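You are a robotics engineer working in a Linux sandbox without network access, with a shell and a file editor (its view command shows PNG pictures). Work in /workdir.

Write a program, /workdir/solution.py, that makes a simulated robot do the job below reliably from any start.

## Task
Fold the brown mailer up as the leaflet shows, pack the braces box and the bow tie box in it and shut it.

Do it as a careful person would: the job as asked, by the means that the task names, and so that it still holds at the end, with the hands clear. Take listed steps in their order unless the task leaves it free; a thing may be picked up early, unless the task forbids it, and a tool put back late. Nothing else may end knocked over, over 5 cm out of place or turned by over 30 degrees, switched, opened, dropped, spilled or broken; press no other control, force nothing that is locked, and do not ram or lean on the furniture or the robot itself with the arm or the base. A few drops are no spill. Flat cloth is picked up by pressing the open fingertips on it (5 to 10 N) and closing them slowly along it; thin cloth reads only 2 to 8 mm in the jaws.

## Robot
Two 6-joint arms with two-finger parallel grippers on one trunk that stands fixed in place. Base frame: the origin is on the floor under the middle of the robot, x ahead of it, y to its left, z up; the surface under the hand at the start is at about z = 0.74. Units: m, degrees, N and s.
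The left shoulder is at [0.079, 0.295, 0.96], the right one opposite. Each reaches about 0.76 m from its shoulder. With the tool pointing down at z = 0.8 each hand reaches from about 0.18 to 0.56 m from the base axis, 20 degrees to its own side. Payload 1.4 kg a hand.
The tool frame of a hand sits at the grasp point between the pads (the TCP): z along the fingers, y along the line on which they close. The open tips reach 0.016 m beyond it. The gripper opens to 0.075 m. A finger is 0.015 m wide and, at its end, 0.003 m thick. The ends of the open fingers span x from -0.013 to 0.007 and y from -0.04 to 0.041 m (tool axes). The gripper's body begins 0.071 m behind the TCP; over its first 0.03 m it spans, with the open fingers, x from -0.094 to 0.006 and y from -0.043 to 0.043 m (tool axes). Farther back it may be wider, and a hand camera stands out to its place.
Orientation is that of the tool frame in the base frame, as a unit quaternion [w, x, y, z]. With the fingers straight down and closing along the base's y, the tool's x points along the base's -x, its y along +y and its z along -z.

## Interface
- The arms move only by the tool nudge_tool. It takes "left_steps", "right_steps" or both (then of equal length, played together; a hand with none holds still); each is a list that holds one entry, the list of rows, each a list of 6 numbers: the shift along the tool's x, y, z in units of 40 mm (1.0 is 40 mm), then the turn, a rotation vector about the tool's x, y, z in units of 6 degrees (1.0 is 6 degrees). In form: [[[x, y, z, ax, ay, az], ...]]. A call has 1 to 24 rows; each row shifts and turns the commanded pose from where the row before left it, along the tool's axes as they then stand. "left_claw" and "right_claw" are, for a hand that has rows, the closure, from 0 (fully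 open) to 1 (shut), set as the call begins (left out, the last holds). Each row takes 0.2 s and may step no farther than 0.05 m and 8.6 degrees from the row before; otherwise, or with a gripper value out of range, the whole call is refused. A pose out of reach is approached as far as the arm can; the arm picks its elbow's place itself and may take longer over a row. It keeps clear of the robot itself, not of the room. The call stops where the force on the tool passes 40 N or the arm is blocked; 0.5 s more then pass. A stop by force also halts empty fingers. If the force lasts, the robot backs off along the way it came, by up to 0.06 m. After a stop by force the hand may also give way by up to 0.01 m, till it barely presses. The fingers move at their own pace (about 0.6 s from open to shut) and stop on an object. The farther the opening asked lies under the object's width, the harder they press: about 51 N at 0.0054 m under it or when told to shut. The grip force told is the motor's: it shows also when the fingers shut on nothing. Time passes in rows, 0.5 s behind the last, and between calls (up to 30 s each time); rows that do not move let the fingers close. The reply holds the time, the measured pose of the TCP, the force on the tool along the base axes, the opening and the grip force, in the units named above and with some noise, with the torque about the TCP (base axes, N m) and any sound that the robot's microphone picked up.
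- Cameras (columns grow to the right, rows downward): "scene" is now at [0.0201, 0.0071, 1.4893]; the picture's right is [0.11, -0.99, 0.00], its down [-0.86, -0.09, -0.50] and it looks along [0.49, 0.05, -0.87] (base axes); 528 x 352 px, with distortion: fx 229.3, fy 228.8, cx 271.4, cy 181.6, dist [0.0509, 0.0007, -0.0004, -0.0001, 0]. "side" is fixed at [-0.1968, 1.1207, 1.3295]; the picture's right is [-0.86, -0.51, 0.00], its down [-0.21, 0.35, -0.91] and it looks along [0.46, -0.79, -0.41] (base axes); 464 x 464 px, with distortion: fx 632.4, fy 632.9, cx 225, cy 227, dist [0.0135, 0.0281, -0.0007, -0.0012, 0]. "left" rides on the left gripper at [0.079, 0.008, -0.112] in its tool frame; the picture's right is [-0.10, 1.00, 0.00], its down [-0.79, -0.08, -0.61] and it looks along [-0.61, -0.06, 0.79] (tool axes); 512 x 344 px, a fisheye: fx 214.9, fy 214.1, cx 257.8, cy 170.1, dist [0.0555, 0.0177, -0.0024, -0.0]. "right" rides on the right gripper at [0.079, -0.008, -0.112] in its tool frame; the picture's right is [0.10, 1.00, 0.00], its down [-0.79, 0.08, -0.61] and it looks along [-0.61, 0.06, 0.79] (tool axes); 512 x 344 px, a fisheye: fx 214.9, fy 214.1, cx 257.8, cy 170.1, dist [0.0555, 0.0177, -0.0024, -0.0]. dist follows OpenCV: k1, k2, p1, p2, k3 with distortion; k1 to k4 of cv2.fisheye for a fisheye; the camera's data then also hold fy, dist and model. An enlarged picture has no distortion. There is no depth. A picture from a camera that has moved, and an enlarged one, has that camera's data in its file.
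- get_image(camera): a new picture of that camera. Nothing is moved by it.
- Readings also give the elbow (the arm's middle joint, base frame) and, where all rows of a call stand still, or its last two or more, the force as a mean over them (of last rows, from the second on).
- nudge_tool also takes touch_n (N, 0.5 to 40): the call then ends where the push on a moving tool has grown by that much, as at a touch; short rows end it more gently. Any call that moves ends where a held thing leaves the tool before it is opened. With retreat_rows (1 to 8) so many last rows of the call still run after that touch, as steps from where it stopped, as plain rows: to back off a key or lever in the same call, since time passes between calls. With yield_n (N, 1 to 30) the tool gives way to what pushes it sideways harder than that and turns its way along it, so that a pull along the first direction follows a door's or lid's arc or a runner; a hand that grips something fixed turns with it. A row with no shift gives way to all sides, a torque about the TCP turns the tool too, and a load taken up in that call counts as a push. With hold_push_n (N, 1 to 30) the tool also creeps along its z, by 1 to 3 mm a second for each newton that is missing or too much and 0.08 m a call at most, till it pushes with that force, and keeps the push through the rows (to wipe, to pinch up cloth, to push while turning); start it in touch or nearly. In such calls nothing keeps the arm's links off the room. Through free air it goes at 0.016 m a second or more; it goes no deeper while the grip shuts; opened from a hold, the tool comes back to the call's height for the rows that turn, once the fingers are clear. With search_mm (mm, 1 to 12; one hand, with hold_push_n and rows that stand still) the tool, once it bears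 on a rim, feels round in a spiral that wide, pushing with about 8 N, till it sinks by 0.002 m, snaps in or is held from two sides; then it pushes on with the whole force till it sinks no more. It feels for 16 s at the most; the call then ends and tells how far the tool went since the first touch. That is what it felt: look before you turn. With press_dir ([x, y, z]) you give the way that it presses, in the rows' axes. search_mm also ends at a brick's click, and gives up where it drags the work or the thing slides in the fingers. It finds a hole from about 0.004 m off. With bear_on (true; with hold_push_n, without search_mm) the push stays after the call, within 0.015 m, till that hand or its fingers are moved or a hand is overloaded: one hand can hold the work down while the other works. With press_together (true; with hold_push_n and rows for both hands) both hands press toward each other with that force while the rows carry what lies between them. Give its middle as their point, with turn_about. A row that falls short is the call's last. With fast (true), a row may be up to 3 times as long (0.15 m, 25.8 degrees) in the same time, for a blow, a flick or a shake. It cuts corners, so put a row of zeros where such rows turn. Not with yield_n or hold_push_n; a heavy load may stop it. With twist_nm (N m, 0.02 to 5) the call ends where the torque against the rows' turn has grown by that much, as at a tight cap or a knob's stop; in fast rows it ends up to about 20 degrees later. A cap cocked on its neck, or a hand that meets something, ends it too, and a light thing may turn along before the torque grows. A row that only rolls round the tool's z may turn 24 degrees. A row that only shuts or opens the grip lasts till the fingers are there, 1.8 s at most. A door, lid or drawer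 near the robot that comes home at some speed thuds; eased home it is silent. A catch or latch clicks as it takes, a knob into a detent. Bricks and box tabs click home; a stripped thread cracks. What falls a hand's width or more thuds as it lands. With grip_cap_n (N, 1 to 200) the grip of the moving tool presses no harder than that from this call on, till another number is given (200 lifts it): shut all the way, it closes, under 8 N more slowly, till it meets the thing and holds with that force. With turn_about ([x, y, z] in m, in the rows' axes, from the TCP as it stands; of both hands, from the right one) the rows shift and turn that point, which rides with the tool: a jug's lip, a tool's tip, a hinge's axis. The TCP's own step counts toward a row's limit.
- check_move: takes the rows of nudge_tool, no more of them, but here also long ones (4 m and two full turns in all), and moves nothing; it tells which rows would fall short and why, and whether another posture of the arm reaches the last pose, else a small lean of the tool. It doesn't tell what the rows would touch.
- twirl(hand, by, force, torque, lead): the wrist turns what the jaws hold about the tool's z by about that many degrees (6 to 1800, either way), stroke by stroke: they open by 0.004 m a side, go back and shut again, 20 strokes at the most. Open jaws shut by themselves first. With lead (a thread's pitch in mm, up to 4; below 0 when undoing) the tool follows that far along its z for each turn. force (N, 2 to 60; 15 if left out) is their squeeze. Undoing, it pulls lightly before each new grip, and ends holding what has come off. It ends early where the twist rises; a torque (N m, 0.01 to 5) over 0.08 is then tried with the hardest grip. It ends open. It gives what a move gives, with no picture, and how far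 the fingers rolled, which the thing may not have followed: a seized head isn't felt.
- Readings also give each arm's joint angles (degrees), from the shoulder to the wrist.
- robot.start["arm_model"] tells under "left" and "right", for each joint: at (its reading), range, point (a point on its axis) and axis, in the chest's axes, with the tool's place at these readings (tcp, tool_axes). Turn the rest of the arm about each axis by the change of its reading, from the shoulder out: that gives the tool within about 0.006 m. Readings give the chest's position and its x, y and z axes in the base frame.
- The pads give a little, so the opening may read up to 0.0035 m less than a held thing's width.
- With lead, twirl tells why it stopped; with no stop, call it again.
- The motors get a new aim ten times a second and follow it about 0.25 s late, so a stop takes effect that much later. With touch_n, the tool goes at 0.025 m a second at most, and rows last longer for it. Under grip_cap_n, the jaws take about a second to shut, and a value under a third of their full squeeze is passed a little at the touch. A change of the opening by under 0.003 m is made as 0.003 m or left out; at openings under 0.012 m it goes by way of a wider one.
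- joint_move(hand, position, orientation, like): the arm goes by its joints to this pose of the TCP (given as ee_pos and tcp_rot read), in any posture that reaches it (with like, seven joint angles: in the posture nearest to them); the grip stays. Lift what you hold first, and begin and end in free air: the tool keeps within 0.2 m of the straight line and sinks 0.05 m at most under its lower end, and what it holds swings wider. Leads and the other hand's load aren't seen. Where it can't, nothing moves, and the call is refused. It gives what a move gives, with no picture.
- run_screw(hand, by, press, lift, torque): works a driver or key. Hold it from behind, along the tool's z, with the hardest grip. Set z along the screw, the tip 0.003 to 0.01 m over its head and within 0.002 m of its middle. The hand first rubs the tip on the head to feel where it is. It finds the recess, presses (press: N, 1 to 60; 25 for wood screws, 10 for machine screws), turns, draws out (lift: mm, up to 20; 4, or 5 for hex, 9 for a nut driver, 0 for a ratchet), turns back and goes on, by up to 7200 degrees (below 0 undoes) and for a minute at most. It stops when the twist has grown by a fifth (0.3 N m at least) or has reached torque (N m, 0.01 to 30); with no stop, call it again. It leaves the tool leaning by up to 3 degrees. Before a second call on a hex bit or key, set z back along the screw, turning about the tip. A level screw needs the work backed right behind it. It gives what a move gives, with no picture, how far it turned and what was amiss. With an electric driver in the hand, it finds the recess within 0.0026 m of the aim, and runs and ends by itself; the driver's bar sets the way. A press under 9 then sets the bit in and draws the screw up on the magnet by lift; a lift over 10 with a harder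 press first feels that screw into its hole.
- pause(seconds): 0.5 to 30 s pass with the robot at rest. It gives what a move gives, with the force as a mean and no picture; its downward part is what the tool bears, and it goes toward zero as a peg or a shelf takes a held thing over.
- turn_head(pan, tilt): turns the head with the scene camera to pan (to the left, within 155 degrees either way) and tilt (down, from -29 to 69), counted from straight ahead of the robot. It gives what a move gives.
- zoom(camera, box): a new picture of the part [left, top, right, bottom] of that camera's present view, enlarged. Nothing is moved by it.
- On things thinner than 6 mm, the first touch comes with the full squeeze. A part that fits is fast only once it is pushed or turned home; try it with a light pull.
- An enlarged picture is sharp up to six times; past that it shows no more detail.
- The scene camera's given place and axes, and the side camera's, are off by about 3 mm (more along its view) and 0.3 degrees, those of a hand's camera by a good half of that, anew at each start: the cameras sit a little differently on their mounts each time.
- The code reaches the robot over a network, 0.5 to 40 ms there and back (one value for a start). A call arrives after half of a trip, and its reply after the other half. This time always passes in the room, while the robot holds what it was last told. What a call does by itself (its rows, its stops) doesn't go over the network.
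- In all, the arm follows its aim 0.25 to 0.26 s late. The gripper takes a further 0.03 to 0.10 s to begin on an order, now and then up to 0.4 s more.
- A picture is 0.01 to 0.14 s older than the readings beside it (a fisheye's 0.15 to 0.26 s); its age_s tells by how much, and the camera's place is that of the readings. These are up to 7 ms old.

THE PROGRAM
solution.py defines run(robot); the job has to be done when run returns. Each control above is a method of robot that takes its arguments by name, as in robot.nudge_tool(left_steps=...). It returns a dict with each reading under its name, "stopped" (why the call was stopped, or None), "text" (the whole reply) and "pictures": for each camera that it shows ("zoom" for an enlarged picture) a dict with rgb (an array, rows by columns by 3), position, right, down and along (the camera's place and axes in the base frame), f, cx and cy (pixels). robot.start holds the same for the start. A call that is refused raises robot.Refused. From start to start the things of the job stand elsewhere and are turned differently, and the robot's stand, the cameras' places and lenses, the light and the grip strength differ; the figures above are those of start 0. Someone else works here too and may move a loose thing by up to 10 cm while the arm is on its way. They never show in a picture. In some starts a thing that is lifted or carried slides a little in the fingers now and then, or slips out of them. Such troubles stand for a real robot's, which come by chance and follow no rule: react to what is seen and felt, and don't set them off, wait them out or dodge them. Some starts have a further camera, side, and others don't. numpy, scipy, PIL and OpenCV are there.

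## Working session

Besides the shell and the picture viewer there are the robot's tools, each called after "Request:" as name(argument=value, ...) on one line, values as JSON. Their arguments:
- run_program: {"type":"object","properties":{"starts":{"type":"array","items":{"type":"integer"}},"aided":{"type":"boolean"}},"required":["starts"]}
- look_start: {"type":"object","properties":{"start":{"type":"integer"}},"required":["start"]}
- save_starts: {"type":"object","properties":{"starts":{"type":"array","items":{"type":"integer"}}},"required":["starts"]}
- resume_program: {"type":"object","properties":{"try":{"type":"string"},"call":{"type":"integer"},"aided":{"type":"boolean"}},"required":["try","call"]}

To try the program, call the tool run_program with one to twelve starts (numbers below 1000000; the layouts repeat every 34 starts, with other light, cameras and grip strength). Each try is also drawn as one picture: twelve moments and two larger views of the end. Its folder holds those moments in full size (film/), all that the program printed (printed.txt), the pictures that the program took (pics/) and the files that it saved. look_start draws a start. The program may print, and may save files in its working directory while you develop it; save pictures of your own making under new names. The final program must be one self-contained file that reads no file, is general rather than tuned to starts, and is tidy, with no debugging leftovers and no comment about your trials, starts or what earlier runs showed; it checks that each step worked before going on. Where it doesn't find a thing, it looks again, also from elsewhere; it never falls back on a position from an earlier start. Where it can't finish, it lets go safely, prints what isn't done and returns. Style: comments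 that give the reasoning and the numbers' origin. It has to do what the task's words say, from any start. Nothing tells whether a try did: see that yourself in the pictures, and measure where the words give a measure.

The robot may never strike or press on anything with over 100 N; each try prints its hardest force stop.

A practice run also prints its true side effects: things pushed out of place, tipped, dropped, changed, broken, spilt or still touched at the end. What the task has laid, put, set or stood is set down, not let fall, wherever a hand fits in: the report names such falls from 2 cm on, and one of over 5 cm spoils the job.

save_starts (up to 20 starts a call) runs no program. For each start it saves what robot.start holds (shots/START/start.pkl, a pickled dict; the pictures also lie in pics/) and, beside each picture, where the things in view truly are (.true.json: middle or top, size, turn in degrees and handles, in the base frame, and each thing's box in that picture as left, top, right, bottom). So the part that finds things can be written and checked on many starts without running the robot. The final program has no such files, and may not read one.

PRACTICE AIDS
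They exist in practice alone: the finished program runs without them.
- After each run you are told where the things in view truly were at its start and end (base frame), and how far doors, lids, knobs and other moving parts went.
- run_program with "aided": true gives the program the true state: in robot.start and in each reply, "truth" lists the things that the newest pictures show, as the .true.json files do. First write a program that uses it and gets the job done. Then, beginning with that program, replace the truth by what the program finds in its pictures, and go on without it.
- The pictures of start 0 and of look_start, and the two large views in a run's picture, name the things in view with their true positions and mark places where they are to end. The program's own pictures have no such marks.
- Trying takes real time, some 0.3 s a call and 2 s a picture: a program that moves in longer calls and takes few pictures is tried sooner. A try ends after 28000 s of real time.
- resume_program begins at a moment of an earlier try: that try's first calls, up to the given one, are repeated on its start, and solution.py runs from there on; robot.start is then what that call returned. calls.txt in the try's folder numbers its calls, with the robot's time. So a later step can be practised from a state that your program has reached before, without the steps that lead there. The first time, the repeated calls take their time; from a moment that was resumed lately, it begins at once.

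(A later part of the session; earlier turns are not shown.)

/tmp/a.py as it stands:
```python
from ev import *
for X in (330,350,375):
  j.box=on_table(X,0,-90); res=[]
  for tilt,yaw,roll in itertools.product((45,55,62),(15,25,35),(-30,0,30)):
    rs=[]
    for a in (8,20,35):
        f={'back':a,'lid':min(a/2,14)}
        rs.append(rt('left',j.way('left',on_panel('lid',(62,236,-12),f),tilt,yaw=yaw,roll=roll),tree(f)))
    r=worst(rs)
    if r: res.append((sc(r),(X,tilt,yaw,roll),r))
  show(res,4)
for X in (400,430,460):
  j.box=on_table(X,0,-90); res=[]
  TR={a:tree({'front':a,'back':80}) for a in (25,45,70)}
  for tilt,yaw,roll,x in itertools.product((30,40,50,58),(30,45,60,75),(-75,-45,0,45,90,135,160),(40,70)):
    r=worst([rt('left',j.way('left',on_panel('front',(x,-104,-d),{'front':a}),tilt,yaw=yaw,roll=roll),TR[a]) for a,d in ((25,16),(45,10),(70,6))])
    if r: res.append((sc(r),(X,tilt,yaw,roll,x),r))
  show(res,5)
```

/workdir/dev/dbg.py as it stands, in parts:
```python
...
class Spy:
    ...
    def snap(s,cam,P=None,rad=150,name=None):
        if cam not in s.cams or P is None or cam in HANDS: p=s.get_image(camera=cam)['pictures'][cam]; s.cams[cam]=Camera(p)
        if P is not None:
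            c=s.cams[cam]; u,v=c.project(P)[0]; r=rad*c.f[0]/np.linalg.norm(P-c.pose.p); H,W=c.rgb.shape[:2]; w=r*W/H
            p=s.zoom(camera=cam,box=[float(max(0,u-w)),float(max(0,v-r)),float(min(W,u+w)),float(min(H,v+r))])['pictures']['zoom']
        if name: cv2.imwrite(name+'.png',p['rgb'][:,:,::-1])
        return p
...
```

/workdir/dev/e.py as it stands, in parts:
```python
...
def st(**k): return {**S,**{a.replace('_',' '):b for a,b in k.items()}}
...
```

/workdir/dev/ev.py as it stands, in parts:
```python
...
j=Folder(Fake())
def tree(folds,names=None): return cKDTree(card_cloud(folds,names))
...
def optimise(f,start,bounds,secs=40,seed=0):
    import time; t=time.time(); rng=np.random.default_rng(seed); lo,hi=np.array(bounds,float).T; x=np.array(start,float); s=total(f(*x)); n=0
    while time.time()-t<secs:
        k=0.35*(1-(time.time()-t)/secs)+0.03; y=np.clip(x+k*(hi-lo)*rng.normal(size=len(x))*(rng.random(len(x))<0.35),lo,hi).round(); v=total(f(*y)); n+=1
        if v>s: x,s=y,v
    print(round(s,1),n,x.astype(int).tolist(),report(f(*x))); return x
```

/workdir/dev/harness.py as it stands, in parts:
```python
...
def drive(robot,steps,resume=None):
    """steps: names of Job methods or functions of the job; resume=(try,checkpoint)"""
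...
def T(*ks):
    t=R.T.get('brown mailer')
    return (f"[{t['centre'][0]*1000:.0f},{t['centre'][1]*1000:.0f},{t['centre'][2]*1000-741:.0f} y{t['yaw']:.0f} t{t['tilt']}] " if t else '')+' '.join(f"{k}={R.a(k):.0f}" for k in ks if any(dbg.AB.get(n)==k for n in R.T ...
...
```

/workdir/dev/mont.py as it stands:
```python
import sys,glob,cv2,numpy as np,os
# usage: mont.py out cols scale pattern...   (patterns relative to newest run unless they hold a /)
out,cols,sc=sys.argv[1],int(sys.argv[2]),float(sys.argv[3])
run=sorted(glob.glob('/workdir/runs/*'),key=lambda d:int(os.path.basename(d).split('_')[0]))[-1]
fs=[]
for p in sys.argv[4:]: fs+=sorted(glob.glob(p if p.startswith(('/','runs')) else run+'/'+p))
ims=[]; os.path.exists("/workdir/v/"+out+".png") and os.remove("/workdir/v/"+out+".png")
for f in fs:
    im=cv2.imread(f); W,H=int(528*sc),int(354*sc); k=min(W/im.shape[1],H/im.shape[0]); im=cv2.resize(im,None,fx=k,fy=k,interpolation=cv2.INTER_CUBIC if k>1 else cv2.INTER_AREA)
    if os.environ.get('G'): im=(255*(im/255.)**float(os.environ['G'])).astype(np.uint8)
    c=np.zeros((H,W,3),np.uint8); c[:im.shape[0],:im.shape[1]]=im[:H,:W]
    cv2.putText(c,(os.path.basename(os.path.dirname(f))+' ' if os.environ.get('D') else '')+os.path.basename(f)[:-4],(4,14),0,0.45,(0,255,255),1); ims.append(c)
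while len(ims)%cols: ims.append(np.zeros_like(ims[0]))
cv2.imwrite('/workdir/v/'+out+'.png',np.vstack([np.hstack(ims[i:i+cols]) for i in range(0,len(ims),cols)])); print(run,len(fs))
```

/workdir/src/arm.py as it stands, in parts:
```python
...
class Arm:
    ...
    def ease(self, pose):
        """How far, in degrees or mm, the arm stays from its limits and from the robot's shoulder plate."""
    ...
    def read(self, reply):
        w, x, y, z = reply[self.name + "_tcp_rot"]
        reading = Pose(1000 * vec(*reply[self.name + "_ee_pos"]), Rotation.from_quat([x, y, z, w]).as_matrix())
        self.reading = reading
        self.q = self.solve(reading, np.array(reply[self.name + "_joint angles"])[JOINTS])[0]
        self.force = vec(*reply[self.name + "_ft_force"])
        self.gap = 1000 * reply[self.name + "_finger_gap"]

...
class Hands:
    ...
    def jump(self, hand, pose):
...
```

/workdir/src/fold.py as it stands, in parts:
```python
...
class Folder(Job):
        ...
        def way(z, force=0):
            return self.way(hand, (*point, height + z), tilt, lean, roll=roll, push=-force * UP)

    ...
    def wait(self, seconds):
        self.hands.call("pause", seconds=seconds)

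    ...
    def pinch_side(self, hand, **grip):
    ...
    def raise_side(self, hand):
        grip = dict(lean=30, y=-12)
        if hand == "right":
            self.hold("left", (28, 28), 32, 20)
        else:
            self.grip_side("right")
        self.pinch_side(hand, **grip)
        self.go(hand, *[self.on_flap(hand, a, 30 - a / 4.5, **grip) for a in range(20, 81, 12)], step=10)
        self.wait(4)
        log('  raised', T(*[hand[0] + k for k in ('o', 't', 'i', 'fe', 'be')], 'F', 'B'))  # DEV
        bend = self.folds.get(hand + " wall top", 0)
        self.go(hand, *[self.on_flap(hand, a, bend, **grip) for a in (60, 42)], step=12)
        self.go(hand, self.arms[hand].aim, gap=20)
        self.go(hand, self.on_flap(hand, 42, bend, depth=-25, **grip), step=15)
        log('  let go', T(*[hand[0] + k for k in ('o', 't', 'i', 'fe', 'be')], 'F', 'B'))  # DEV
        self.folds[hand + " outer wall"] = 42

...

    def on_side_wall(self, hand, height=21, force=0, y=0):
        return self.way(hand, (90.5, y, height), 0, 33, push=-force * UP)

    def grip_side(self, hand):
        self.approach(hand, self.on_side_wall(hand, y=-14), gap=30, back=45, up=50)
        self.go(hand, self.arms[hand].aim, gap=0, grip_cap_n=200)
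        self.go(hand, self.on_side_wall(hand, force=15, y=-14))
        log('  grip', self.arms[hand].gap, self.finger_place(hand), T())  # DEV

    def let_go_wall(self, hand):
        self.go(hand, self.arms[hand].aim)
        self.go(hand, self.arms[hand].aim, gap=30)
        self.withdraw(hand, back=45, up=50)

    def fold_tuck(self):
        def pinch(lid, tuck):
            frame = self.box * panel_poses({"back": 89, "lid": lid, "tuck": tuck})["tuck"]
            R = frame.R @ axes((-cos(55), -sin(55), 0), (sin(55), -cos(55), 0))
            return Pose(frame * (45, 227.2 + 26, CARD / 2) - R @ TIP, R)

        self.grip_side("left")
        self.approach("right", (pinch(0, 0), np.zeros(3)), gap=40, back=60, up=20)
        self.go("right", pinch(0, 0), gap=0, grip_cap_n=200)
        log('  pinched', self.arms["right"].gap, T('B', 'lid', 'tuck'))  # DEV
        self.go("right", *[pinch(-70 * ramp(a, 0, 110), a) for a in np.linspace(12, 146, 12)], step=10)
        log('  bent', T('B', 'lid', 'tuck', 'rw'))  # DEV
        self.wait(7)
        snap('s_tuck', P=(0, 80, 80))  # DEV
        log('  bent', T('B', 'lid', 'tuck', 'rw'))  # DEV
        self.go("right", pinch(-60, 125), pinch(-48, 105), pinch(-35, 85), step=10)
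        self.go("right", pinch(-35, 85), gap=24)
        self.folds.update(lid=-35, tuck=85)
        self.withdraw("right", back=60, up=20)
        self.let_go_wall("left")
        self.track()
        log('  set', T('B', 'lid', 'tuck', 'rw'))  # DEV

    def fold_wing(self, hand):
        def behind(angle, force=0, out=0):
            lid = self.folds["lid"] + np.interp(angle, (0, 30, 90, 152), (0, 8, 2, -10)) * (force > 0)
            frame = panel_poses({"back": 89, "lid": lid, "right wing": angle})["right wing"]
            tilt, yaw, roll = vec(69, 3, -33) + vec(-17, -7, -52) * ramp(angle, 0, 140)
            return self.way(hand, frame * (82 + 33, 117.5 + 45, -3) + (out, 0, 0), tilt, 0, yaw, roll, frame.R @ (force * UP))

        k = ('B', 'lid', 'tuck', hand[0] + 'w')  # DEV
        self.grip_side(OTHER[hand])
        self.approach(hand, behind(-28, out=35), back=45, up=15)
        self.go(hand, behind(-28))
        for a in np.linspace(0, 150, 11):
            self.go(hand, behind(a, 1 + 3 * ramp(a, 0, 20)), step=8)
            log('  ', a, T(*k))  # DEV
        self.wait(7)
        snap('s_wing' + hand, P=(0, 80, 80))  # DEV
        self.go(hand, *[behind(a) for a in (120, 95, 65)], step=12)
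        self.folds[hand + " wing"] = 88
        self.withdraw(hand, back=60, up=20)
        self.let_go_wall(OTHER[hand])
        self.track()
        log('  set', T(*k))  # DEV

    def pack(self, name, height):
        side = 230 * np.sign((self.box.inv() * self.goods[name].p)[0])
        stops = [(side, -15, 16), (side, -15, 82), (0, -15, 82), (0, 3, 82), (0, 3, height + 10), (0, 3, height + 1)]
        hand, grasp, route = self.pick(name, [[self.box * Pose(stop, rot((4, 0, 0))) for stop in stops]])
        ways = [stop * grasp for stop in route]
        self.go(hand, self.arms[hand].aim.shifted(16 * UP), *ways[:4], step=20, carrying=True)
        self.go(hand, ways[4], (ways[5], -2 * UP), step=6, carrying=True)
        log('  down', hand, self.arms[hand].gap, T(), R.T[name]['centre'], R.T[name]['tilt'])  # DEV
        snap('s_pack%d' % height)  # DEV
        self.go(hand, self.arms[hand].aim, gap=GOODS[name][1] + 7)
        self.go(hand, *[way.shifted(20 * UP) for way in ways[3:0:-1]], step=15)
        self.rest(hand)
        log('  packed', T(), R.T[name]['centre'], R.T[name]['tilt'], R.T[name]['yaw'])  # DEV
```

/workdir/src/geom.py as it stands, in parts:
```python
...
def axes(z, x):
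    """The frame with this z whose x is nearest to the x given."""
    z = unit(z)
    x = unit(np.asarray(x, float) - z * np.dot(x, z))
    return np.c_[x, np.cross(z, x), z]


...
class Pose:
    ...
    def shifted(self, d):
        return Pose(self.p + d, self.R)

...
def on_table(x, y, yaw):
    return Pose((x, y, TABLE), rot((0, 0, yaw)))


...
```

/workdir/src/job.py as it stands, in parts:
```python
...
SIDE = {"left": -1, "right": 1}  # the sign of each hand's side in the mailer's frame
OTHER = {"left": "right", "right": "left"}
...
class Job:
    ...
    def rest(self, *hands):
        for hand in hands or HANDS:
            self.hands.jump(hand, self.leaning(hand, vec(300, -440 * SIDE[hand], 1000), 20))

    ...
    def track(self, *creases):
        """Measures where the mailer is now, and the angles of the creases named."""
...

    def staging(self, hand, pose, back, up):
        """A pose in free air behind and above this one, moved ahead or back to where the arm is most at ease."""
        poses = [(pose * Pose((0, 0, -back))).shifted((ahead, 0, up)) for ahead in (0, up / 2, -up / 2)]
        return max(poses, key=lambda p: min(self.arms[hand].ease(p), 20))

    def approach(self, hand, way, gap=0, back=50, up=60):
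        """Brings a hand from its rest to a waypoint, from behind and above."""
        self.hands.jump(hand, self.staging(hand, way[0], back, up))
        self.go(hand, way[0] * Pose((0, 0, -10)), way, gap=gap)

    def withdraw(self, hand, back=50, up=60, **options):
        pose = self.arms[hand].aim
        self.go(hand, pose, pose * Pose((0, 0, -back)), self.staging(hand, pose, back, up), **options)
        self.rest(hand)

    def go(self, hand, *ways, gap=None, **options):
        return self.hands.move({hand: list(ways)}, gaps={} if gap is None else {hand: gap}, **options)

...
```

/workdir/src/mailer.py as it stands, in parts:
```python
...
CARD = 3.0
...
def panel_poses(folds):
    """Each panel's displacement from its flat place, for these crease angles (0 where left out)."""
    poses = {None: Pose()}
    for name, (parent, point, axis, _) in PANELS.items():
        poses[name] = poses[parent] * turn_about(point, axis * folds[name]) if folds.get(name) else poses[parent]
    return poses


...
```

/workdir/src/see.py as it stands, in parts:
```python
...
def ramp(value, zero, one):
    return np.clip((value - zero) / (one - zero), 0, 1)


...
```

```bash
cd /workdir && python3 - <<'E'
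import re
s=open('src/fold.py').read()
s=s.replace('''    def on_side_wall(self, hand, height=21, force=0, y=0):
        return self.way(hand, (90.5, y, height), 0, 33, push=-force * UP)

    def grip_side(self, hand):
        self.approach(hand, self.on_side_wall(hand, y=-14), gap=30, back=45, up=50)
        self.go(hand, self.arms[hand].aim, gap=0, grip_cap_n=200)
        self.go(hand, self.on_side_wall(hand, force=15, y=-14))
''','''    def on_side_wall(self, hand, height=21, force=0, y=0, lean=33):
        return self.way(hand, (90.5, y, height), 0, lean, push=-force * UP)

    def grip_side(self, hand, height=42, lean=48):
        self.approach(hand, self.on_side_wall(hand, height, 0, -14, lean), gap=30, back=45, up=50)
        self.go(hand, self.arms[hand].aim, gap=0, grip_cap_n=200)
        self.go(hand, self.on_side_wall(hand, height, 15, -14, lean))
''')
s=s.replace('''            self.grip_side("right")
        self.pinch_side(hand, **grip)''','''            self.grip_side("right", 21, 33)
        self.pinch_side(hand, **grip)''')
a=s.index('    def fold_tuck(self):'); b=s.index('    def pack(self')
s=s[:a]+'''    def fold_wing(self, hand):
        def behind(angle, force=0, out=0):
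            lid = self.folds.get("lid", 0) + np.interp(angle, (0, 30, 90, 152), (0, 12, 0, -11)) * (force > 0)
            frame = panel_poses({"back": 89, "lid": lid, "right wing": angle})["right wing"]
            tilt, yaw, roll = vec(57, -3, -10) + vec(13, 37, -8) * ramp(angle, 0, 140)
            return self.way(hand, frame * (82 + 33, 117.5 + 37, -3) + (out, 0, 0), tilt, 0, yaw, roll, frame.R @ (force * UP))

        k = ('B', 'lid', 'tuck', hand[0] + 'w')  # DEV
        self.grip_side(OTHER[hand])
        self.approach(hand, behind(-28, out=35), back=45, up=15)
        self.go(hand, behind(-28))
        for a in np.linspace(0, 153, 11):
            self.go(hand, behind(a, 1 + 3 * ramp(a, 0, 20)), step=8)
            log('  ', a, T(*k))  # DEV
        self.wait(7)
        snap('s_wing' + hand, P=(0, 80, 80))  # DEV
        self.go(hand, *[behind(a) for a in (120, 95, 65)], step=12)
        self.folds[hand + " wing"] = 88
        self.withdraw(hand, back=60, up=20)
        self.let_go_wall(OTHER[hand])
        self.track()
        log('  set', T(*k))  # DEV

    def fold_tuck(self):
        def pinch(lid, tuck):
            frame = self.box * panel_poses({"back": 89, "lid": lid, "tuck": tuck})["tuck"]
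            R = frame.R @ axes((-cos(54), -sin(54), 0), (sin(54), -cos(54), 0))
            return Pose(frame * (10, 227.2 + 20, CARD / 2) - R @ TIP, R)

        self.grip_side("left")
        self.approach("right", (pinch(0, 0), np.zeros(3)), gap=40, back=60, up=20)
        self.go("right", pinch(0, 0), gap=0, grip_cap_n=200)
        log('  pinched', self.arms["right"].gap, T('B', 'lid', 'tuck'))  # DEV
        self.go("right", *[pinch(-80 * ramp(a, 0, 110), a) for a in np.linspace(12, 146, 12)], step=10)
        log('  bent', T('B', 'lid', 'tuck', 'rw', 'lw'))  # DEV
        self.wait(7)
        snap('s_tuck', P=(0, 80, 80))  # DEV
        log('  bent', T('B', 'lid', 'tuck', 'rw', 'lw'))  # DEV
        self.go("right", pinch(-70, 125), pinch(-58, 105), pinch(-45, 85), step=10)
        self.go("right", pinch(-45, 85), gap=24)
        self.folds.update(lid=-45, tuck=85)
        self.withdraw("right", back=60, up=20)
        self.let_go_wall("left")
        self.track()
        log('  set', T('B', 'lid', 'tuck', 'rw', 'lw'))  # DEV

'''+s[b:]
open('src/fold.py','w').write(s)
E
cat dev/e.py dev/body.py; cat solution.py; ls dev/*.py | tr '\n' ' '; cat dev/f.py
```

```text
from a import *
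S={f'{h} {n}':90 for h in HANDS for n in ("outer wall","wall top","inner wall","front ear","back ear")}; S.update(front=90,back=89)
def st(**k): return {**S,**{a.replace('_',' '):b for a,b in k.items()}}
def grip(hand,y=-12,lean=33): return j.way(hand,(90.5,y,21),0,lean)
def tuck(lid,t,x,r,al,cam,back=0):
    fr=j.box*panel_poses(st(lid=lid,tuck=t))['tuck']; z=-vec(cos(al),sin(al),0)
    R=fr.R@axes(z,cam*vec(sin(al),-cos(al),0)); return Pose(fr*(x,227.2+r,1.5)-R@(TIP+(0,0,back)),R)
j.box=on_table(378,0,-90)
if __name__=='__main__':
  if sys.argv[1]=='t':
    LE=int(sys.argv[2]); NT=[p for p in PANELS if p!='tuck']
    K=[(0,0),(LE/2,40),(LE,90),(LE,148),(LE/2,85)]; TT={k:tree(st(lid=k[0],tuck=k[1]),NT) for k in K}
    for cam in (1,-1):
        def f(x,r,al):
            fr=[frame({'left':grip('left'),'right':tuck(*k,x,r,al,cam)},{'left':None,'right':TT[k]},skip=12) for k in K]
            return fr+[frame({'right':tuck(*k,x,r,al,cam,55)},TT[k],{'right':30}) for k in (K[0],K[-1])]
        optimise(f,(50,25,45),[(20,58),(18,30),(15,80)],25)
import sys; sys.path.insert(0,'/workdir/src')
from see import *
from scipy.spatial import cKDTree
def _box(a,b,s=9):
    g=np.stack(np.meshgrid(*[np.linspace(u,v,max(2,int((v-u)/s)+1)) for u,v in zip(a,b)],indexing='ij'),-1).reshape(-1,3)
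    return g[(np.isclose(g,a)|np.isclose(g,b)).any(1)]
_F=np.array([(x,y,z) for z in np.linspace(16,-70,16) for x in np.linspace(np.interp(-z,[-16,32,55,70],[-4,-46,-90,-92]),7,int(3+(16-z)/10)) for y in (0,np.interp(-z,[-16,12,54],[2,6.5,24]))])
_A=np.radians(np.arange(0,360,20))
_REST=np.vstack([_box((-94,-43,-101),(6,43,-71)),[(-44+30*np.cos(a),30*np.sin(a),z) for a in _A for z in range(-190,-100,10)],_box((68,-20,-134),(100,20,-102)),_box((-15,-6,-132),(70,6,-120))])
def hand_points(gap): return np.vstack([_F+(0,gap/2,0),_F*(1,-1,1)-(0,gap/2,0),_REST])
_S=np.array([unit(v) for v in np.random.default_rng(0).normal(size=(120,3))])
def cloud(arm,q,gap):
    T=arm.true_pose(q); _,A,P=arm.chain(q)
    return np.vstack([T*hand_points(gap),P[4]+50*_S,P[3]+45*_S]+[P[2]+t*(P[3]-P[2])+40*_S[:50] for t in np.linspace(0,1,8)])
NF=2*len(_F); TIPS=np.r_[_F[:,2],_F[:,2]]>0
def clear(C):
    out={'hands':cKDTree(C['left']).query(C['right'])[0].min()}
    for h in HANDS:
        c=C[h]; out[h[0]+'table']=np.r_[c[:NF][~TIPS,2],c[NF:,2]].min()-TABLE
        out[h[0]+'plat']=np.hypot(np.maximum(c[:,0]-160,0),np.maximum(np.abs(c[:,2]-867)-33,0)).min()
    return out
from mailer import *
def _fill(o,s=5):
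    g=np.stack(np.meshgrid(np.arange(o[:,0].min(),o[:,0].max(),s),np.arange(o[:,1].min(),o[:,1].max(),s)),-1).reshape(-1,2)
    g=[p for p in g if cv2.pointPolygonTest(o.astype(np.float32),tuple(map(float,p)),False)>=0]
    g+=[a+t*(b-a) for a,b in zip(o,np.roll(o,-1,0)) for t in np.linspace(0,1,int(np.linalg.norm(b-a)/3)+2)]
    return np.c_[np.array(g),np.full(len(g),1.5)]
FILL={k:_fill(p[3]) for k,p in PANELS.items()}
def card_cloud(folds,names=None):
    T=panel_poses(folds); return np.vstack([T[k]*FILL[k] for k in (names or PANELS)])
START=__import__('pickle').load(open('/workdir/shots/33/start.pkl','rb'))
ARMS={h:Arm(h,START) for h in HANDS}
def tool(B,p,back,cam,off=(1.5,0,16)):
    R=B.R@axes(-vec(*back),cam); return Pose(B*vec(*p)-R@vec(*off),R)
def orient(tilt,yaw,roll):
    """tilt from vertical toward +x, then yaw (positive: back end toward the robot), roll about the tool"""
    R=rot((0,0,-yaw))@rot((0,tilt,0))@rot((0,0,yaw*0+roll)); return R@UP,R@vec(0,-1,0)
def rate(B,P,trees,gap=0,hand='right',skip=28):
    a=ARMS[hand]; q,miss=a.joints_for(P,a.first_guess(P))
    if miss>1: return None
    c=cloud(a,q,gap); m=np.ones(len(c),bool); m[:NF]=np.r_[_F[:,2],_F[:,2]]<16-skip
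    return dict(j=min(a.margin(q),q[2]-30),tab=c[NF:,2].min()-TABLE,plat=np.hypot(np.maximum(c[:,0]-160,0),np.maximum(np.abs(c[:,2]-867)-33,0)).min(),
                card=min(t.query(B.inv()*c[m])[0].min() for t in trees) if trees else 99,q=q)
def show(res,n=8):
    for sc,k,r in sorted(res,key=lambda x:-x[0])[:n]: print(round(sc),k,{a:np.round(b).astype(int).tolist() for a,b in r.items()})
import sys; sys.path.insert(0,'/workdir/dev')
from harness import *
def back(j):
    j.grip_side('right'); g=j.arms['right'].aim; goal=on_table(378,0,-90); e=goal*j.box.inv()*g
    j.go('right',g,g.shifted(3*UP),e.shifted(3*UP),e,step=10,turn=2); j.box=goal; j.let_go_wall('right'); j.track()
def run(robot): drive(robot,[back,'fold_tuck',('pack','braces box',3),('pack','bow tie box',21),('fold_wing','right'),('fold_wing','left')],('066_start33','lock_side_left'))
dev/a.py dev/b.py dev/base.py dev/body.py dev/c.py dev/c1.py dev/c2.py dev/c3.py dev/c4.py dev/c5.py dev/d.py dev/dbg.py dev/dry.py dev/drypatch.py dev/e.py dev/ev.py dev/f.py dev/g.py dev/g2.py dev/g3.py dev/harness.py dev/k1.py dev/mont.py dev/t1.py dev/t2.py dev/t3.py dev/top.py dev/vis.py from e import *
a=ARMS['right']
def hit(P,folds,names,gap=0,skip=12):
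    q,m=a.joints_for(P,a.first_guess(P)); c=cloud(a,q,gap); k=np.ones(len(c),bool); k[:NF]=np.r_[_F[:,2],_F[:,2]]<16-skip
    d={n:cKDTree(card_cloud(folds,[n])).query(j.box.inv()*c[k]) [0] for n in names}; n=min(d,key=lambda n:d[n].min()); i=d[n].argmin()
    return q.round().astype(int).tolist(),round(m),n,round(d[n][i]),(P.inv()*c[k][i]).round().astype(int).tolist()
from body import _F
for cam in (1,-1):
  for al in (30,50,70):
    for k in ((0,0),(-60,148),(-60,135),(-75,145)):
        print(cam,al,k,hit(tuck(*k,50,28,al,cam),st(lid=k[0],tuck=k[1]),['lid','right wing','right wall top','back']))
```

```bash
cd /workdir && sed -i 's/(10, 227.2 + 20, CARD/(10, 227.2 + 33, CARD/' src/fold.py && cat > solution.py <<'E'
import sys; sys.path.insert(0,'/workdir/dev')
from harness import *
def run(robot): drive(robot,[('fold_wing','right'),('fold_wing','left'),'fold_tuck',('pack','braces box',3),('pack','bow tie box',21)],('067_start33','back'))
E
CM=8 python3 dev/dry.py 33 2>&1 | tail -30
```

```text
fold_wing:291/grip_side:274 {'@left wall top/finger': 3}
fold_wing:291/grip_side:275 {'@left wall top/finger': 3}
fold_wing:295 {'@right wing/finger': 7}
fold_wing:299 {'@right wing/finger': 2}
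fold_wing:302/let_go_wall:279 {'@left wall top/finger': 3}
fold_wing:302/let_go_wall:281/withdraw:141 {'lplat': 7}
fold_wing:291/grip_side:274 {'@right wall top/finger': 3}
fold_wing:291/grip_side:275 {'@right wall top/finger': 3}
fold_wing:295 {'@left wing/finger': 7}
fold_wing:299 {'@left wing/finger': 2}
fold_wing:302/let_go_wall:279 {'@right wall top/finger': 3}
fold_wing:302/let_go_wall:281/withdraw:141 {'rplat': 6}
fold_wing:302/let_go_wall:281/withdraw:142/rest:23 {'JUMP right wing/finger': 18}
fold_tuck:312/grip_side:274 {'@left wall top/finger': 3}
fold_tuck:312/grip_side:275 {'@left wall top/finger': 3}
fold_tuck:316 {'@tuck/body': 2, '@right wing/body': 0, '@lid/body': 1}
fold_tuck:321 {'@right wing/body': 0, '@tuck/finger': 0}
fold_tuck:322 {'@tuck/finger': 1}
fold_tuck:325/let_go_wall:279 {'@left wall top/finger': 3}
fold_tuck:325/let_go_wall:281/withdraw:141 {'lplat': 7}
pack:338 {'@left wing/finger': 1}
pack:339 {'@left wing/finger': 1}
dry ok
```

```bash
cd /workdir && python3 - <<'E'
s=open('src/fold.py').read()
s=s.replace('''lean), gap=30, back=45, up=50)''','''lean), gap=30, back=25, up=55)''').replace('''        self.withdraw(hand, back=45, up=50)

    def fold_wing''','''        self.withdraw(hand, back=25, up=55)

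    def fold_wing''')
open('src/fold.py','w').write(s)
E
cat > solution.py <<'E'
import sys; sys.path.insert(0,'/workdir/dev')
from harness import *
def run(robot): drive(robot,[('fold_wing','right'),('fold_wing','left'),'fold_tuck'],('067_start33','back'))
E
CM=8 python3 dev/dry.py 33 2>&1 | grep -v "wall top/finger"
```

```text
fold_wing:295 {'@right wing/finger': 7}
fold_wing:299 {'@right wing/finger': 2}
fold_wing:291/grip_side:273/approach:136 {'JUMP right wing/finger': 10}
fold_wing:295 {'@left wing/finger': 7}
fold_wing:299 {'@left wing/finger': 2}
fold_wing:302/let_go_wall:281/withdraw:142/rest:23 {'JUMP right wing/finger': 11}
fold_tuck:312/grip_side:273/approach:136 {'JUMP left wing/finger': 10}
fold_tuck:316 {'@tuck/body': 2, '@right wing/body': 0, '@lid/body': 1}
fold_tuck:321 {'@right wing/body': 0, '@tuck/finger': 0}
fold_tuck:322 {'@tuck/finger': 1}
dry ok
```

Request:
resume_program(try="067_start33", call=355, aided=true)

```text
start 33: the program crashed; ended at 686 s after 62 calls; force stops 0; side effects: wj mailer left side is still touched; wj mailer left inner is still touched; picture: runs/068_start33/film.png
truly, at the start (base frame, m): brown mailer middle [0.35, -0.066, 0.741], turned -94.0 degrees; braces box middle [0.349, -0.449, 0.749], turned 81.0 degrees; brown mailer inside top [0.354, -0.066, 0.743], turned -94.0 degrees; bow tie box middle [0.418, 0.261, 0.749], turned -157.0 degrees; brown mailer right inner wall middle [0.336, -0.256, 0.741], turned to 0.0 degrees (shut 90.0, open 0.0); brown mailer left wall top middle [0.362, 0.092, 0.741], turned to 0.0 degrees (shut 90.0, open 0.0); brown mailer left outer wall middle [0.359, 0.058, 0.741], turned to -0.0 degrees (shut 90.0, open 0.0); brown mailer left front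 ear middle [0.273, 0.055, 0.741], turned to -0.0 degrees (shut 90.0, open 0.0); brown mailer right wall top middle [0.338, -0.223, 0.741], turned to 0.0 degrees (shut 90.0, open 0.0); brown mailer left inner wall middle [0.364, 0.125, 0.741], turned to 0.0 degrees (shut 90.0, open 0.0); brown mailer right outer wall middle [0.341, -0.189, 0.741], turned to -0.0 degrees (shut 90.0, open 0.0); brown mailer right back ear middle [0.427, -0.187, 0.741], turned to 0.0 degrees (shut 90.0, open 0.0); brown mailer left back ear middle [0.444, 0.042, 0.741], turned to 0.0 degrees (shut 90.0, open 0.0); brown mailer right front ear middle [0.256, -0.174, 0.741], turned to -0.0 degrees (shut 90.0, open 0.0); brown mailer front wall middle [0.263, -0.059, 0.741], turned to -0.0 degrees (shut 90.0, open 0.0); brown mailer back wall middle [0.437, -0.072, 0.741], turned to -0.0 degrees (shut 90.0, open 0.0)
truly, at the end (base frame, m): brown mailer middle [0.393, -0.069, 0.742], turned -80.0 degrees; braces box middle [0.349, -0.449, 0.749], turned 81.0 degrees; brown mailer inside top [0.397, -0.069, 0.743], turned -80.0 degrees; bow tie box middle [0.419, 0.371, 0.749], turned -179.0 degrees; brown mailer left wall top middle [0.377, 0.019, 0.803], turned to 84.1 degrees (shut 90.0, open 0.0); brown mailer left inner wall middle [0.378, 0.016, 0.773], turned to 96.3 degrees (shut 90.0, open 0.0); brown mailer left outer wall middle [0.377, 0.023, 0.772], turned to 89.6 degrees (shut 90.0, open 0.0); brown mailer left lid wing middle [0.414, 0.022, 0.859], turned to 79.0 degrees (shut 90.0, open 0.0); brown mailer front wall middle [0.337, -0.079, 0.772], turned to 89.5 degrees (shut 90.0, open 0.0); brown mailer back wall middle [0.449, -0.059, 0.772], turned to 89.2 degrees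 (shut 90.0, open 0.0); brown mailer lid middle [0.451, -0.059, 0.858], turned to -1.1 degrees (shut 90.0, open 0.0); brown mailer right inner wall middle [0.408, -0.154, 0.774], turned to 96.0 degrees (shut 90.0, open 0.0); brown mailer right wall top middle [0.409, -0.158, 0.803], turned to 83.3 degrees (shut 90.0, open 0.0); brown mailer right outer wall middle [0.41, -0.161, 0.773], turned to 89.6 degrees (shut 90.0, open 0.0); brown mailer tuck flap middle [0.454, -0.058, 0.939], turned to -0.0 degrees (shut 90.0, open 0.0); brown mailer right back ear middle [0.441, -0.152, 0.771], turned to 89.5 degrees (shut 90.0, open 0.0)
truly, parts that move: brown mailer right inner wall turns from 90 (shut) to 0 (open) degrees: 0 at the start, 0 to 97.2 on the way, 96 at the end; brown mailer left wall top turns from 90 (shut) to 0 (open) degrees: 0 at the start, 0 to 84.1 on the way, 84.1 at the end; brown mailer left outer wall turns from 90 (shut) to 0 (open) degrees: -0 at the start, -0 to 90.4 on the way, 89.6 at the end; brown mailer left front ear turns from 90 (shut) to 0 (open) degrees: -0 at the start, -0 to -0 on the way, -0 at the end; brown mailer right wall top turns from 90 (shut) to 0 (open) degrees: 0 at the start, 0 to 83.6 on the way, 83.3 at the end; brown mailer left inner wall turns from 90 (shut) to 0 (open) degrees: 0 at the start, 0 to 97.1 on the way, 96.3 at the end; brown mailer right outer wall turns from 90 (shut) to 0 (open) degrees: -0 at the start, -0 to 90.4 on the way, 89.6 at the end; brown mailer right back ear turns from 90 (shut) to 0 (open) degrees: 0 at the start, 0 to 90 on the way, 89.5 at the end
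Traceback (most recent call last):
  File "solution.py", line 3, in run
    def run(robot): drive(robot,[('fold_wing','right'),('fold_wing','left'),'fold_tuck'],('067_start33','back'))
                    ~~~~~^^^^^^^^^^^^^^^^^^^^^^^^^^^^^^^^^^^^^^^^^^^^^^^^^^^^^^^^^^^^^^^^^^^^^^^^^^^^^^^^^^^^^^^
  File "/workdir/dev/harness.py", line 18, in drive
    try: getattr(j,f)(*a) if isinstance(f,str) else f(j,*a)
         ~~~~~~~~~~~~^^^^
  File "/workdir/src/fold.py", line 313, in fold_tuck
    self.approach("right", (pinch(0, 0), np.zeros(3)), gap=40, back=60, up=20)
    ~~~~~~~~~~~~~^^^^^^^^^^^^^^^^^^^^^^^^^^^^^^^^^^^^^^^^^^^^^^^^^^^^^^^^^^^^^
  File "/workdir/src/job.py", line 136, in approach
    self.hands.jump(hand, self.staging(hand, way[0], back, up))
    ~~~~~~~~~~~~~~~^^^^^^^^^^^^^^^^^^^^^^^^^^^^^^^^^^^^^^^^^^^^
  File "/workdir/src/arm.py", line 130, in jump
    reply = self.call("joint_move", hand=hand, position=(command.p / 1000).tolist(), orientation=[w, x, y, z],
  File "/workdir/src/arm.py", line 118, in call
    reply = getattr(self.robot, name)(**arguments)
  File "/workdir/dev/dbg.py", line 20, in f
    b=s.T.get('brown mailer'); s.n+=1; r=getattr(s.r,name)(**k); s.note(r); c=s.T.get('brown mailer')
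                                         ~~~~~~~~~~~~~~~~~^^^^^
Refused: it found no way there; nothing moved
```

```bash
cd /workdir && dev/L
```

```text
  grip 8.7 [ 90.5 -17.8  40.2] [378,-3,1 y-90 t0] 
   0.0 [378,-3,1 y-90 t0] B=90 lid=1 tuck=-0 rw=4
   15.3 [377,-3,1 y-91 t0] B=91 lid=5 tuck=-0 rw=14
   30.6 [376,-3,1 y-91 t0] B=91 lid=6 tuck=-0 rw=33
   45.900000000000006 [376,-3,1 y-91 t0] B=91 lid=6 tuck=-0 rw=45
   61.2 [376,-3,2 y-91 t1] B=91 lid=5 tuck=-0 rw=59
   76.5 [376,-3,2 y-91 t1] B=91 lid=4 tuck=-0 rw=73
   91.80000000000001 [377,-3,2 y-91 t1] B=91 lid=2 tuck=-0 rw=90
   107.10000000000001 [377,-3,2 y-90 t1] B=91 lid=-0 tuck=-0 rw=103
   122.4 [378,-2,2 y-90 t1] B=90 lid=-2 tuck=-0 rw=118
   137.70000000000002 [379,-2,3 y-89 t1] B=89 lid=-4 tuck=-0 rw=130
   153.0 [381,-1,3 y-89 t2] B=88 lid=-5 tuck=-0 rw=139
  track [389.7  -4.8 -90. ] [381,0,0 y-89 t0] 
  set [381,0,0 y-89 t0] B=89 lid=-2 tuck=-0 rw=79
== fold_wing_right call 384 t 643
  grip 8.7 [ 91.8 -17.8  38. ] [380,-3,1 y-89 t0] 
   0.0 [380,-3,1 y-89 t0] B=89 lid=-0 tuck=-0 lw=1
   15.3 [379,-3,1 y-89 t0] B=91 lid=4 tuck=-0 lw=10
   30.6 [379,-3,0 y-89 t0] B=91 lid=7 tuck=-0 lw=24
   45.900000000000006 [379,-3,1 y-89 t0] B=91 lid=7 tuck=-0 lw=37
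   61.2 [379,-3,1 y-89 t1] B=91 lid=7 tuck=-0 lw=50
   76.5 [379,-3,2 y-89 t1] B=91 lid=5 tuck=-0 lw=66
   91.80000000000001 [379,-3,2 y-89 t1] B=91 lid=2 tuck=-0 lw=85
   107.10000000000001 [379,-3,2 y-89 t1] B=91 lid=-0 tuck=-0 lw=103
   122.4 [380,-3,2 y-89 t1] B=90 lid=-2 tuck=-0 lw=121
   137.70000000000002 [381,-4,3 y-90 t1] B=89 lid=-4 tuck=-0 lw=130
   153.0 [384,-6,3 y-91 t2] B=88 lid=-6 tuck=-0 lw=138
   ~~ 411 joint_move [ 11. -63.   0.] 11.0 fold_wing:302/let_go_wall:281/withdraw:142/rest:23
  track [407.8 -71.1 -80.9] [394,-68,0 y-79 t0] 
  set [394,-68,0 y-79 t0] B=89 lid=-1 tuck=-0 lw=79
== fold_wing_left call 412 t 680
  grip 8.8 [ 92.  -16.3  39.5] [393,-69,1 y-80 t0] 
  File "/workdir/src/arm.py", line 118, in call
  File "/workdir/dev/dbg.py", line 20, in f
Refused: it found no way there; nothing moved
```

```bash
cd /workdir && python3 - <<'E'
s=open('src/job.py').read()
s=s.replace('''    def staging(self, hand, pose, back, up):
        """A pose in free air behind and above this one, moved ahead or back to where the arm is most at ease."""
        poses = [(pose * Pose((0, 0, -back))).shifted((ahead, 0, up)) for ahead in (0, up / 2, -up / 2)]
        return max(poses, key=lambda p: min(self.arms[hand].ease(p), 20))

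    def approach(self, hand, way, gap=0, back=50, up=60):
        """Brings a hand from its rest to a waypoint, from behind and above."""
        self.hands.jump(hand, self.staging(hand, way[0], back, up))
        self.go(hand, way[0] * Pose((0, 0, -10)), way, gap=gap)

    def withdraw(self, hand, back=50, up=60, **options):
        pose = self.arms[hand].aim
        self.go(hand, pose, pose * Pose((0, 0, -back)), self.staging(hand, pose, back, up), **options)
        self.rest(hand)
''','''    def staging(self, hand, pose, back, up, out):
        """Poses in free air: behind and above this one, moved ahead or back to where the arm is most at ease, then outward."""
        poses = [(pose * Pose((0, 0, -back))).shifted((ahead, 0, up)) for ahead in (0, up / 2, -up / 2)]
        above = max(poses, key=lambda p: min(self.arms[hand].ease(p), 20))
        return [above] + [above.shifted((0, -out * SIDE[hand], 0))] * (out > 0)

    def approach(self, hand, way, gap=0, back=50, up=60, out=0):
        """Brings a hand from its rest to a waypoint, from behind and above."""
        *nearer, first = self.staging(hand, way[0], back, up, out)
        self.hands.jump(hand, first)
        self.go(hand, *nearer, way[0] * Pose((0, 0, -10)), way, gap=gap)

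    def withdraw(self, hand, back=50, up=60, out=0, **options):
        pose = self.arms[hand].aim
        self.go(hand, pose, pose * Pose((0, 0, -back)), *self.staging(hand, pose, back, up, out), **options)
        self.rest(hand)
''')
open('src/job.py','w').write(s)
s=open('src/fold.py').read()
s=s.replace('gap=30, back=25, up=55)','gap=30, back=25, up=45, out=60)').replace('self.withdraw(hand, back=25, up=55)','self.withdraw(hand, back=25, up=45, out=60)')
s=s.replace("np.interp(angle, (0, 30, 90, 152), (0, 12, 0, -11)) * (force > 0)","np.interp(angle, (0, 30, 90, 165), (0, 7, 2, -10)) * (force > 0)")
s=s.replace('''        for a in np.linspace(0, 153, 11):
            self.go(hand, behind(a, 1 + 3 * ramp(a, 0, 20)), step=8)
            log('  ', a, T(*k))  # DEV
''','''        self.go(hand, *[behind(a, 1 + 3 * ramp(a, 0, 20)) for a in np.linspace(0, 135, 10)], step=8)
        for a, f in ((150, 6), (160, 8), (165, 10)):
            self.go(hand, behind(a, f), step=8)
            log('  ', a, T(*k))  # DEV
''')
open('src/fold.py','w').write(s)
E
CM=8 python3 dev/dry.py 33 2>&1 | grep -v "wall top/finger"
```

```text
fold_wing:294 {'@right wing/finger': 2}
fold_wing:296 {'@right wing/finger': 2}
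fold_wing:300 {'@right wing/finger': 1}
fold_wing:294 {'@left wing/finger': 2}
fold_wing:296 {'@left wing/finger': 2}
fold_wing:300 {'@left wing/finger': 2}
fold_tuck:317 {'@tuck/body': 2, '@right wing/body': 0, '@lid/body': 1}
fold_tuck:322 {'@right wing/body': 0, '@tuck/finger': 0}
fold_tuck:323 {'@tuck/finger': 1}
dry ok
```

Request:
resume_program(try="067_start33", call=355, aided=true)

```text
start 33: the program ran to its end; ended at 711 s after 62 calls; force stops 0; side effects: none; picture: runs/069_start33/film.png
truly, at the start (base frame, m): brown mailer middle [0.35, -0.066, 0.741], turned -94.0 degrees; braces box middle [0.349, -0.449, 0.749], turned 81.0 degrees; brown mailer inside top [0.354, -0.066, 0.743], turned -94.0 degrees; bow tie box middle [0.418, 0.261, 0.749], turned -157.0 degrees; brown mailer right inner wall middle [0.336, -0.256, 0.741], turned to 0.0 degrees (shut 90.0, open 0.0); brown mailer left wall top middle [0.362, 0.092, 0.741], turned to 0.0 degrees (shut 90.0, open 0.0); brown mailer left outer wall middle [0.359, 0.058, 0.741], turned to -0.0 degrees (shut 90.0, open 0.0); brown mailer left front ear middle [0.273, 0.055, 0.741], turned to -0.0 degrees (shut 90.0, open 0.0); brown mailer right wall top middle [0.338, -0.223, 0.741], turned to 0.0 degrees (shut 90.0, open 0.0); brown mailer left inner wall middle [0.364, 0.125, 0.741], turned to 0.0 degrees (shut 90.0, open 0.0); brown mailer right outer wall middle [0.341, -0.189, 0.741], turned to -0.0 degrees (shut 90.0, open 0.0); brown mailer right back ear middle [0.427, -0.187, 0.741], turned to 0.0 degrees (shut 90.0, open 0.0); brown mailer left back ear middle [0.444, 0.042, 0.741], turned to 0.0 degrees (shut 90.0, open 0.0); brown mailer right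 front ear middle [0.256, -0.174, 0.741], turned to -0.0 degrees (shut 90.0, open 0.0); brown mailer front wall middle [0.263, -0.059, 0.741], turned to -0.0 degrees (shut 90.0, open 0.0); brown mailer back wall middle [0.437, -0.072, 0.741], turned to -0.0 degrees (shut 90.0, open 0.0)
truly, at the end (base frame, m): brown mailer middle [0.393, -0.003, 0.741], turned -90.0 degrees; braces box middle [0.349, -0.449, 0.749], turned 81.0 degrees; brown mailer inside top [0.397, -0.003, 0.743], turned -90.0 degrees; bow tie box middle [0.419, 0.371, 0.749], turned -179.0 degrees; brown mailer right wall top middle [0.393, -0.093, 0.803], turned to 83.6 degrees (shut 90.0, open 0.0); brown mailer right lid wing middle [0.477, -0.088, 0.856], turned to 80.1 degrees (shut 90.0, open 0.0); brown mailer left wall top middle [0.392, 0.088, 0.803], turned to 84.6 degrees (shut 90.0, open 0.0); brown mailer right outer wall middle [0.393, -0.096, 0.772], turned to 89.6 degrees (shut 90.0, open 0.0); brown mailer left lid wing middle [0.476, 0.085, 0.856], turned to 78.1 degrees (shut 90.0, open 0.0); brown mailer right inner wall middle [0.393, -0.089, 0.773], turned to 95.7 degrees (shut 90.0, open 0.0); brown mailer left outer wall middle [0.392, 0.091, 0.772], turned to 89.6 degrees (shut 90.0, open 0.0); brown mailer right back ear middle [0.425, -0.092, 0.771], turned to 89.5 degrees (shut 90.0, open 0.0); brown mailer left inner wall middle [0.392, 0.084, 0.773], turned to 94.7 degrees (shut 90.0, open 0.0)
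truly, parts that move: brown mailer right inner wall turns from 90 (shut) to 0 (open) degrees: 0 at the start, 0 to 96.8 on the way, 95.7 at the end; brown mailer left wall top turns from 90 (shut) to 0 (open) degrees: 0 at the start, 0 to 84.7 on the way, 84.6 at the end; brown mailer left outer wall turns from 90 (shut) to 0 (open) degrees: -0 at the start, -0 to 90.4 on the way, 89.6 at the end; brown mailer left front ear turns from 90 (shut) to 0 (open) degrees: -0 at the start, -0 to -0 on the way, -0 at the end; brown mailer right wall top turns from 90 (shut) to 0 (open) degrees: 0 at the start, 0 to 83.9 on the way, 83.6 at the end; brown mailer left inner wall turns from 90 (shut) to 0 (open) degrees: 0 at the start, 0 to 96.6 on the way, 94.7 at the end; brown mailer right outer wall turns from 90 (shut) to 0 (open) degrees: -0 at the start, -0 to 90.4 on the way, 89.6 at the end; brown mailer right back ear turns from 90 (shut) to 0 (open) degrees: 0 at the start, 0 to 90 on the way, 89.5 at the end
```

```bash
cd /workdir && dev/L
```

```text
  grip 8.7 [ 92.1 -18.2  39.3] [379,-1,0 y-90 t0] 
   150 [381,0,3 y-89 t1] B=88 lid=-5 tuck=-0 rw=133
   ~~ 365 nudge_tool [4. 2. 0.] 2.0 fold_wing:296
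   160 [385,2,3 y-87 t2] B=88 lid=-7 tuck=-0 rw=135
   165 [386,3,3 y-87 t2] B=87 lid=-8 tuck=-0 rw=136
  track [393.2  -2.8 -89.4] [383,2,0 y-89 t0] 
  set [383,2,0 y-89 t0] B=89 lid=-1 tuck=-0 rw=80
== fold_wing_right call 377 t 641
  grip 8.7 [ 92.5 -17.8  37.8] [384,-1,1 y-89 t0] 
   150 [388,-3,3 y-90 t1] B=88 lid=-6 tuck=-0 lw=136
   160 [390,-3,3 y-91 t1] B=86 lid=-8 tuck=-0 lw=143
   165 [393,-5,3 y-92 t2] B=86 lid=-9 tuck=-0 lw=138
  track [409.3  -7.4 -91. ] [390,-4,0 y-90 t0] 
  set [390,-4,0 y-90 t0] B=89 lid=-1 tuck=-0 lw=78
== fold_wing_left call 398 t 676
  grip 8.7 [ 93.3 -16.5  38.8] [390,-3,0 y-91 t0] 
  pinched 2.1 [390,-3,0 y-90 t0] B=89 lid=-6 tuck=5
   ~~ 406 nudge_tool [4. 1. 2.] 1.0 fold_tuck:317
  bent [394,-2,2 y-89 t1] B=85 lid=-80 tuck=148 rw=80 lw=78
  bent [395,-2,1 y-89 t1] B=85 lid=-79 tuck=147 rw=80 lw=78
  track [415.6  -5.9 -89.5] [393,-3,0 y-90 t0] 
  set [393,-3,0 y-90 t0] B=89 lid=-46 tuck=88 rw=80 lw=78
== fold_tuck call 417 t 711
```

```bash
cd /workdir && G=0.7 python3 dev/mont.py m 3 1.0 's_*.png'
```

```text
/workdir/runs/069_start33 3
```

View /workdir/v/m.png

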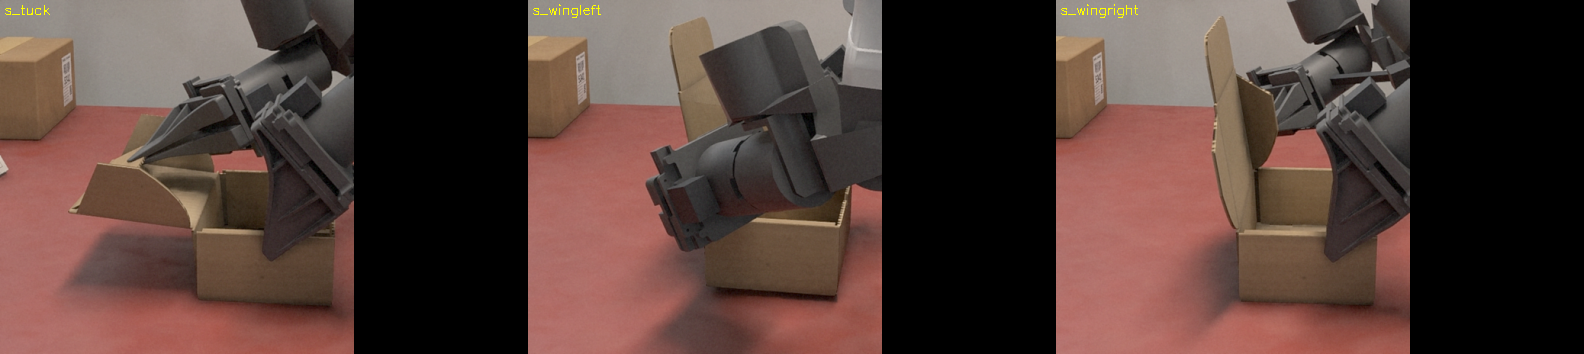

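```bash
cd /workdir && cat dev/a.py | head -12; cat > dev/h.py <<'E'
from e import *
def fork(y,z,gap,tilt,lean,x,roll):
    # far finger's tip at (x,y,z)
    R=j.box.R@rot((0,tilt,0))@rot((lean,0,0))@axes(-UP,(roll,0,0)); P=j.box*(x,y,z)-j.box.R@rot((0,tilt,0))@rot((lean,0,0))@(0,gap/2,0)
    return Pose(P-R@TIP,R)
K=[(-46,88,150,175,75),(-46,88,138,118,75),(-26,88,107,130,75),(0,88,59,135,75),(35,95,19,118,70),(60,120,17,87,56),(90,92,9,64,75)]
TT={k:tree(st(lid=k[0],tuck=k[1],left_wing=88,right_wing=88)) for k in K}
for roll in (1,-1):
    def f(t,x,l,gy):
        fr=[]
        for k in K:
            w={'right':fork(k[2],k[3],k[4],t,l,x,roll)}
            if k[0]<40: w['left']=j.way('left',(90.5,gy,42),0,48)
            fr.append(frame(w,{'left':TT[k],'right':TT[k]},{'right':k[4]},skip={'left':45,'right':80}))
        return fr
    print(roll); optimise(f,(30,20,0,-14),[(0,45),(-20,50),(-15,15),(-25,-10)],20)
E
cd dev && python3 h.py
```

```text
from ev import *
def H(hand,h): x,y,t,l,r=h; return j.way(hand,(x,y,3),t,l,0,r)
def base(**k):
    f={'back':90,'front':90,'right wall top':30,'left back ear':-24,'right back ear':-24,'left front ear':-24,'right front ear':-24}; f.update({a.replace('_',' '):b for a,b in k.items()}); return f
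def ear(hand,wall,a,first,last,out=0):
    e=f"right {wall} ear"; s=1 if wall=='back' else -1
    fr=panel_poses({wall:88,e:a})[e]; t,y,r=vec(*first)+(vec(*last)-first)*ramp(a,0,135)
    return j.way(hand,fr*(89.8+37,s*(56.5+17),-3)+(out,0,0),t,0,y,r)
def pusher(a):
    t=ramp(a,30,137); return j.way("left",on_panel("front",(68,-56.5-46,-3),{"front":a}),40+18*t,yaw=78-33*t,roll=135-107*t)
A=(-45,-20,30,90,142)
def trees(wall,**k): return {a:tree(base(**k,**{f'right {wall} ear':max(a,-24)})) for a in A}
1
2.3 906 [45, 50, -2, -25] {'lplat': [28, 28, 28, 28, 28], 'lcard': [8, 8, 8, 8, 2]}
-1
2.2 854 [45, 50, -10, -25] {'rj': [16, 22, 21, 19, 17, 17, 16], 'lplat': [28, 28, 28, 28, 28], 'lcard': [8, 8, 8, 8, 2]}
```

```bash
cd /workdir && python3 - <<'E'
s=open('dev/h.py').read()
a=s.index('for roll in')
s=s[:a]+'''j.box=on_table(385,0,-90)
for x in (-20,0,25):
    def f(t,l,ht,hl):
        return [frame({'right':fork(k[2],k[3],k[4],t,l,x,1),'left':j.way('left',(91,0,64),ht,hl)},{'left':TT[k],'right':TT[k]},{'right':k[4]},skip={'left':30,'right':80}) for k in K]
    print(x); optimise(f,(30,0,40,0),[(0,45),(-15,15),(20,50),(0,30)],12)
'''
open('dev/h.py','w').write(s)
E
cd dev && python3 h.py
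```

```text
-20
24.8 411 [19, 15, 50, 10] {'rj': [18, 35, 44, 51, 57, 63, 69], 'rcard': [40, 15, 16, 29, 36, 33, 40], '_h': [70, 53, 60, 69, 70, 55, 47]}
0
28.6 420 [17, 14, 50, 6] {'rcard': [40, 17, 17, 31, 37, 34, 40]}
25
31.9 454 [11, 15, 50, 5] {'rcard': [40, 19, 19, 32, 39, 35, 40]}
```

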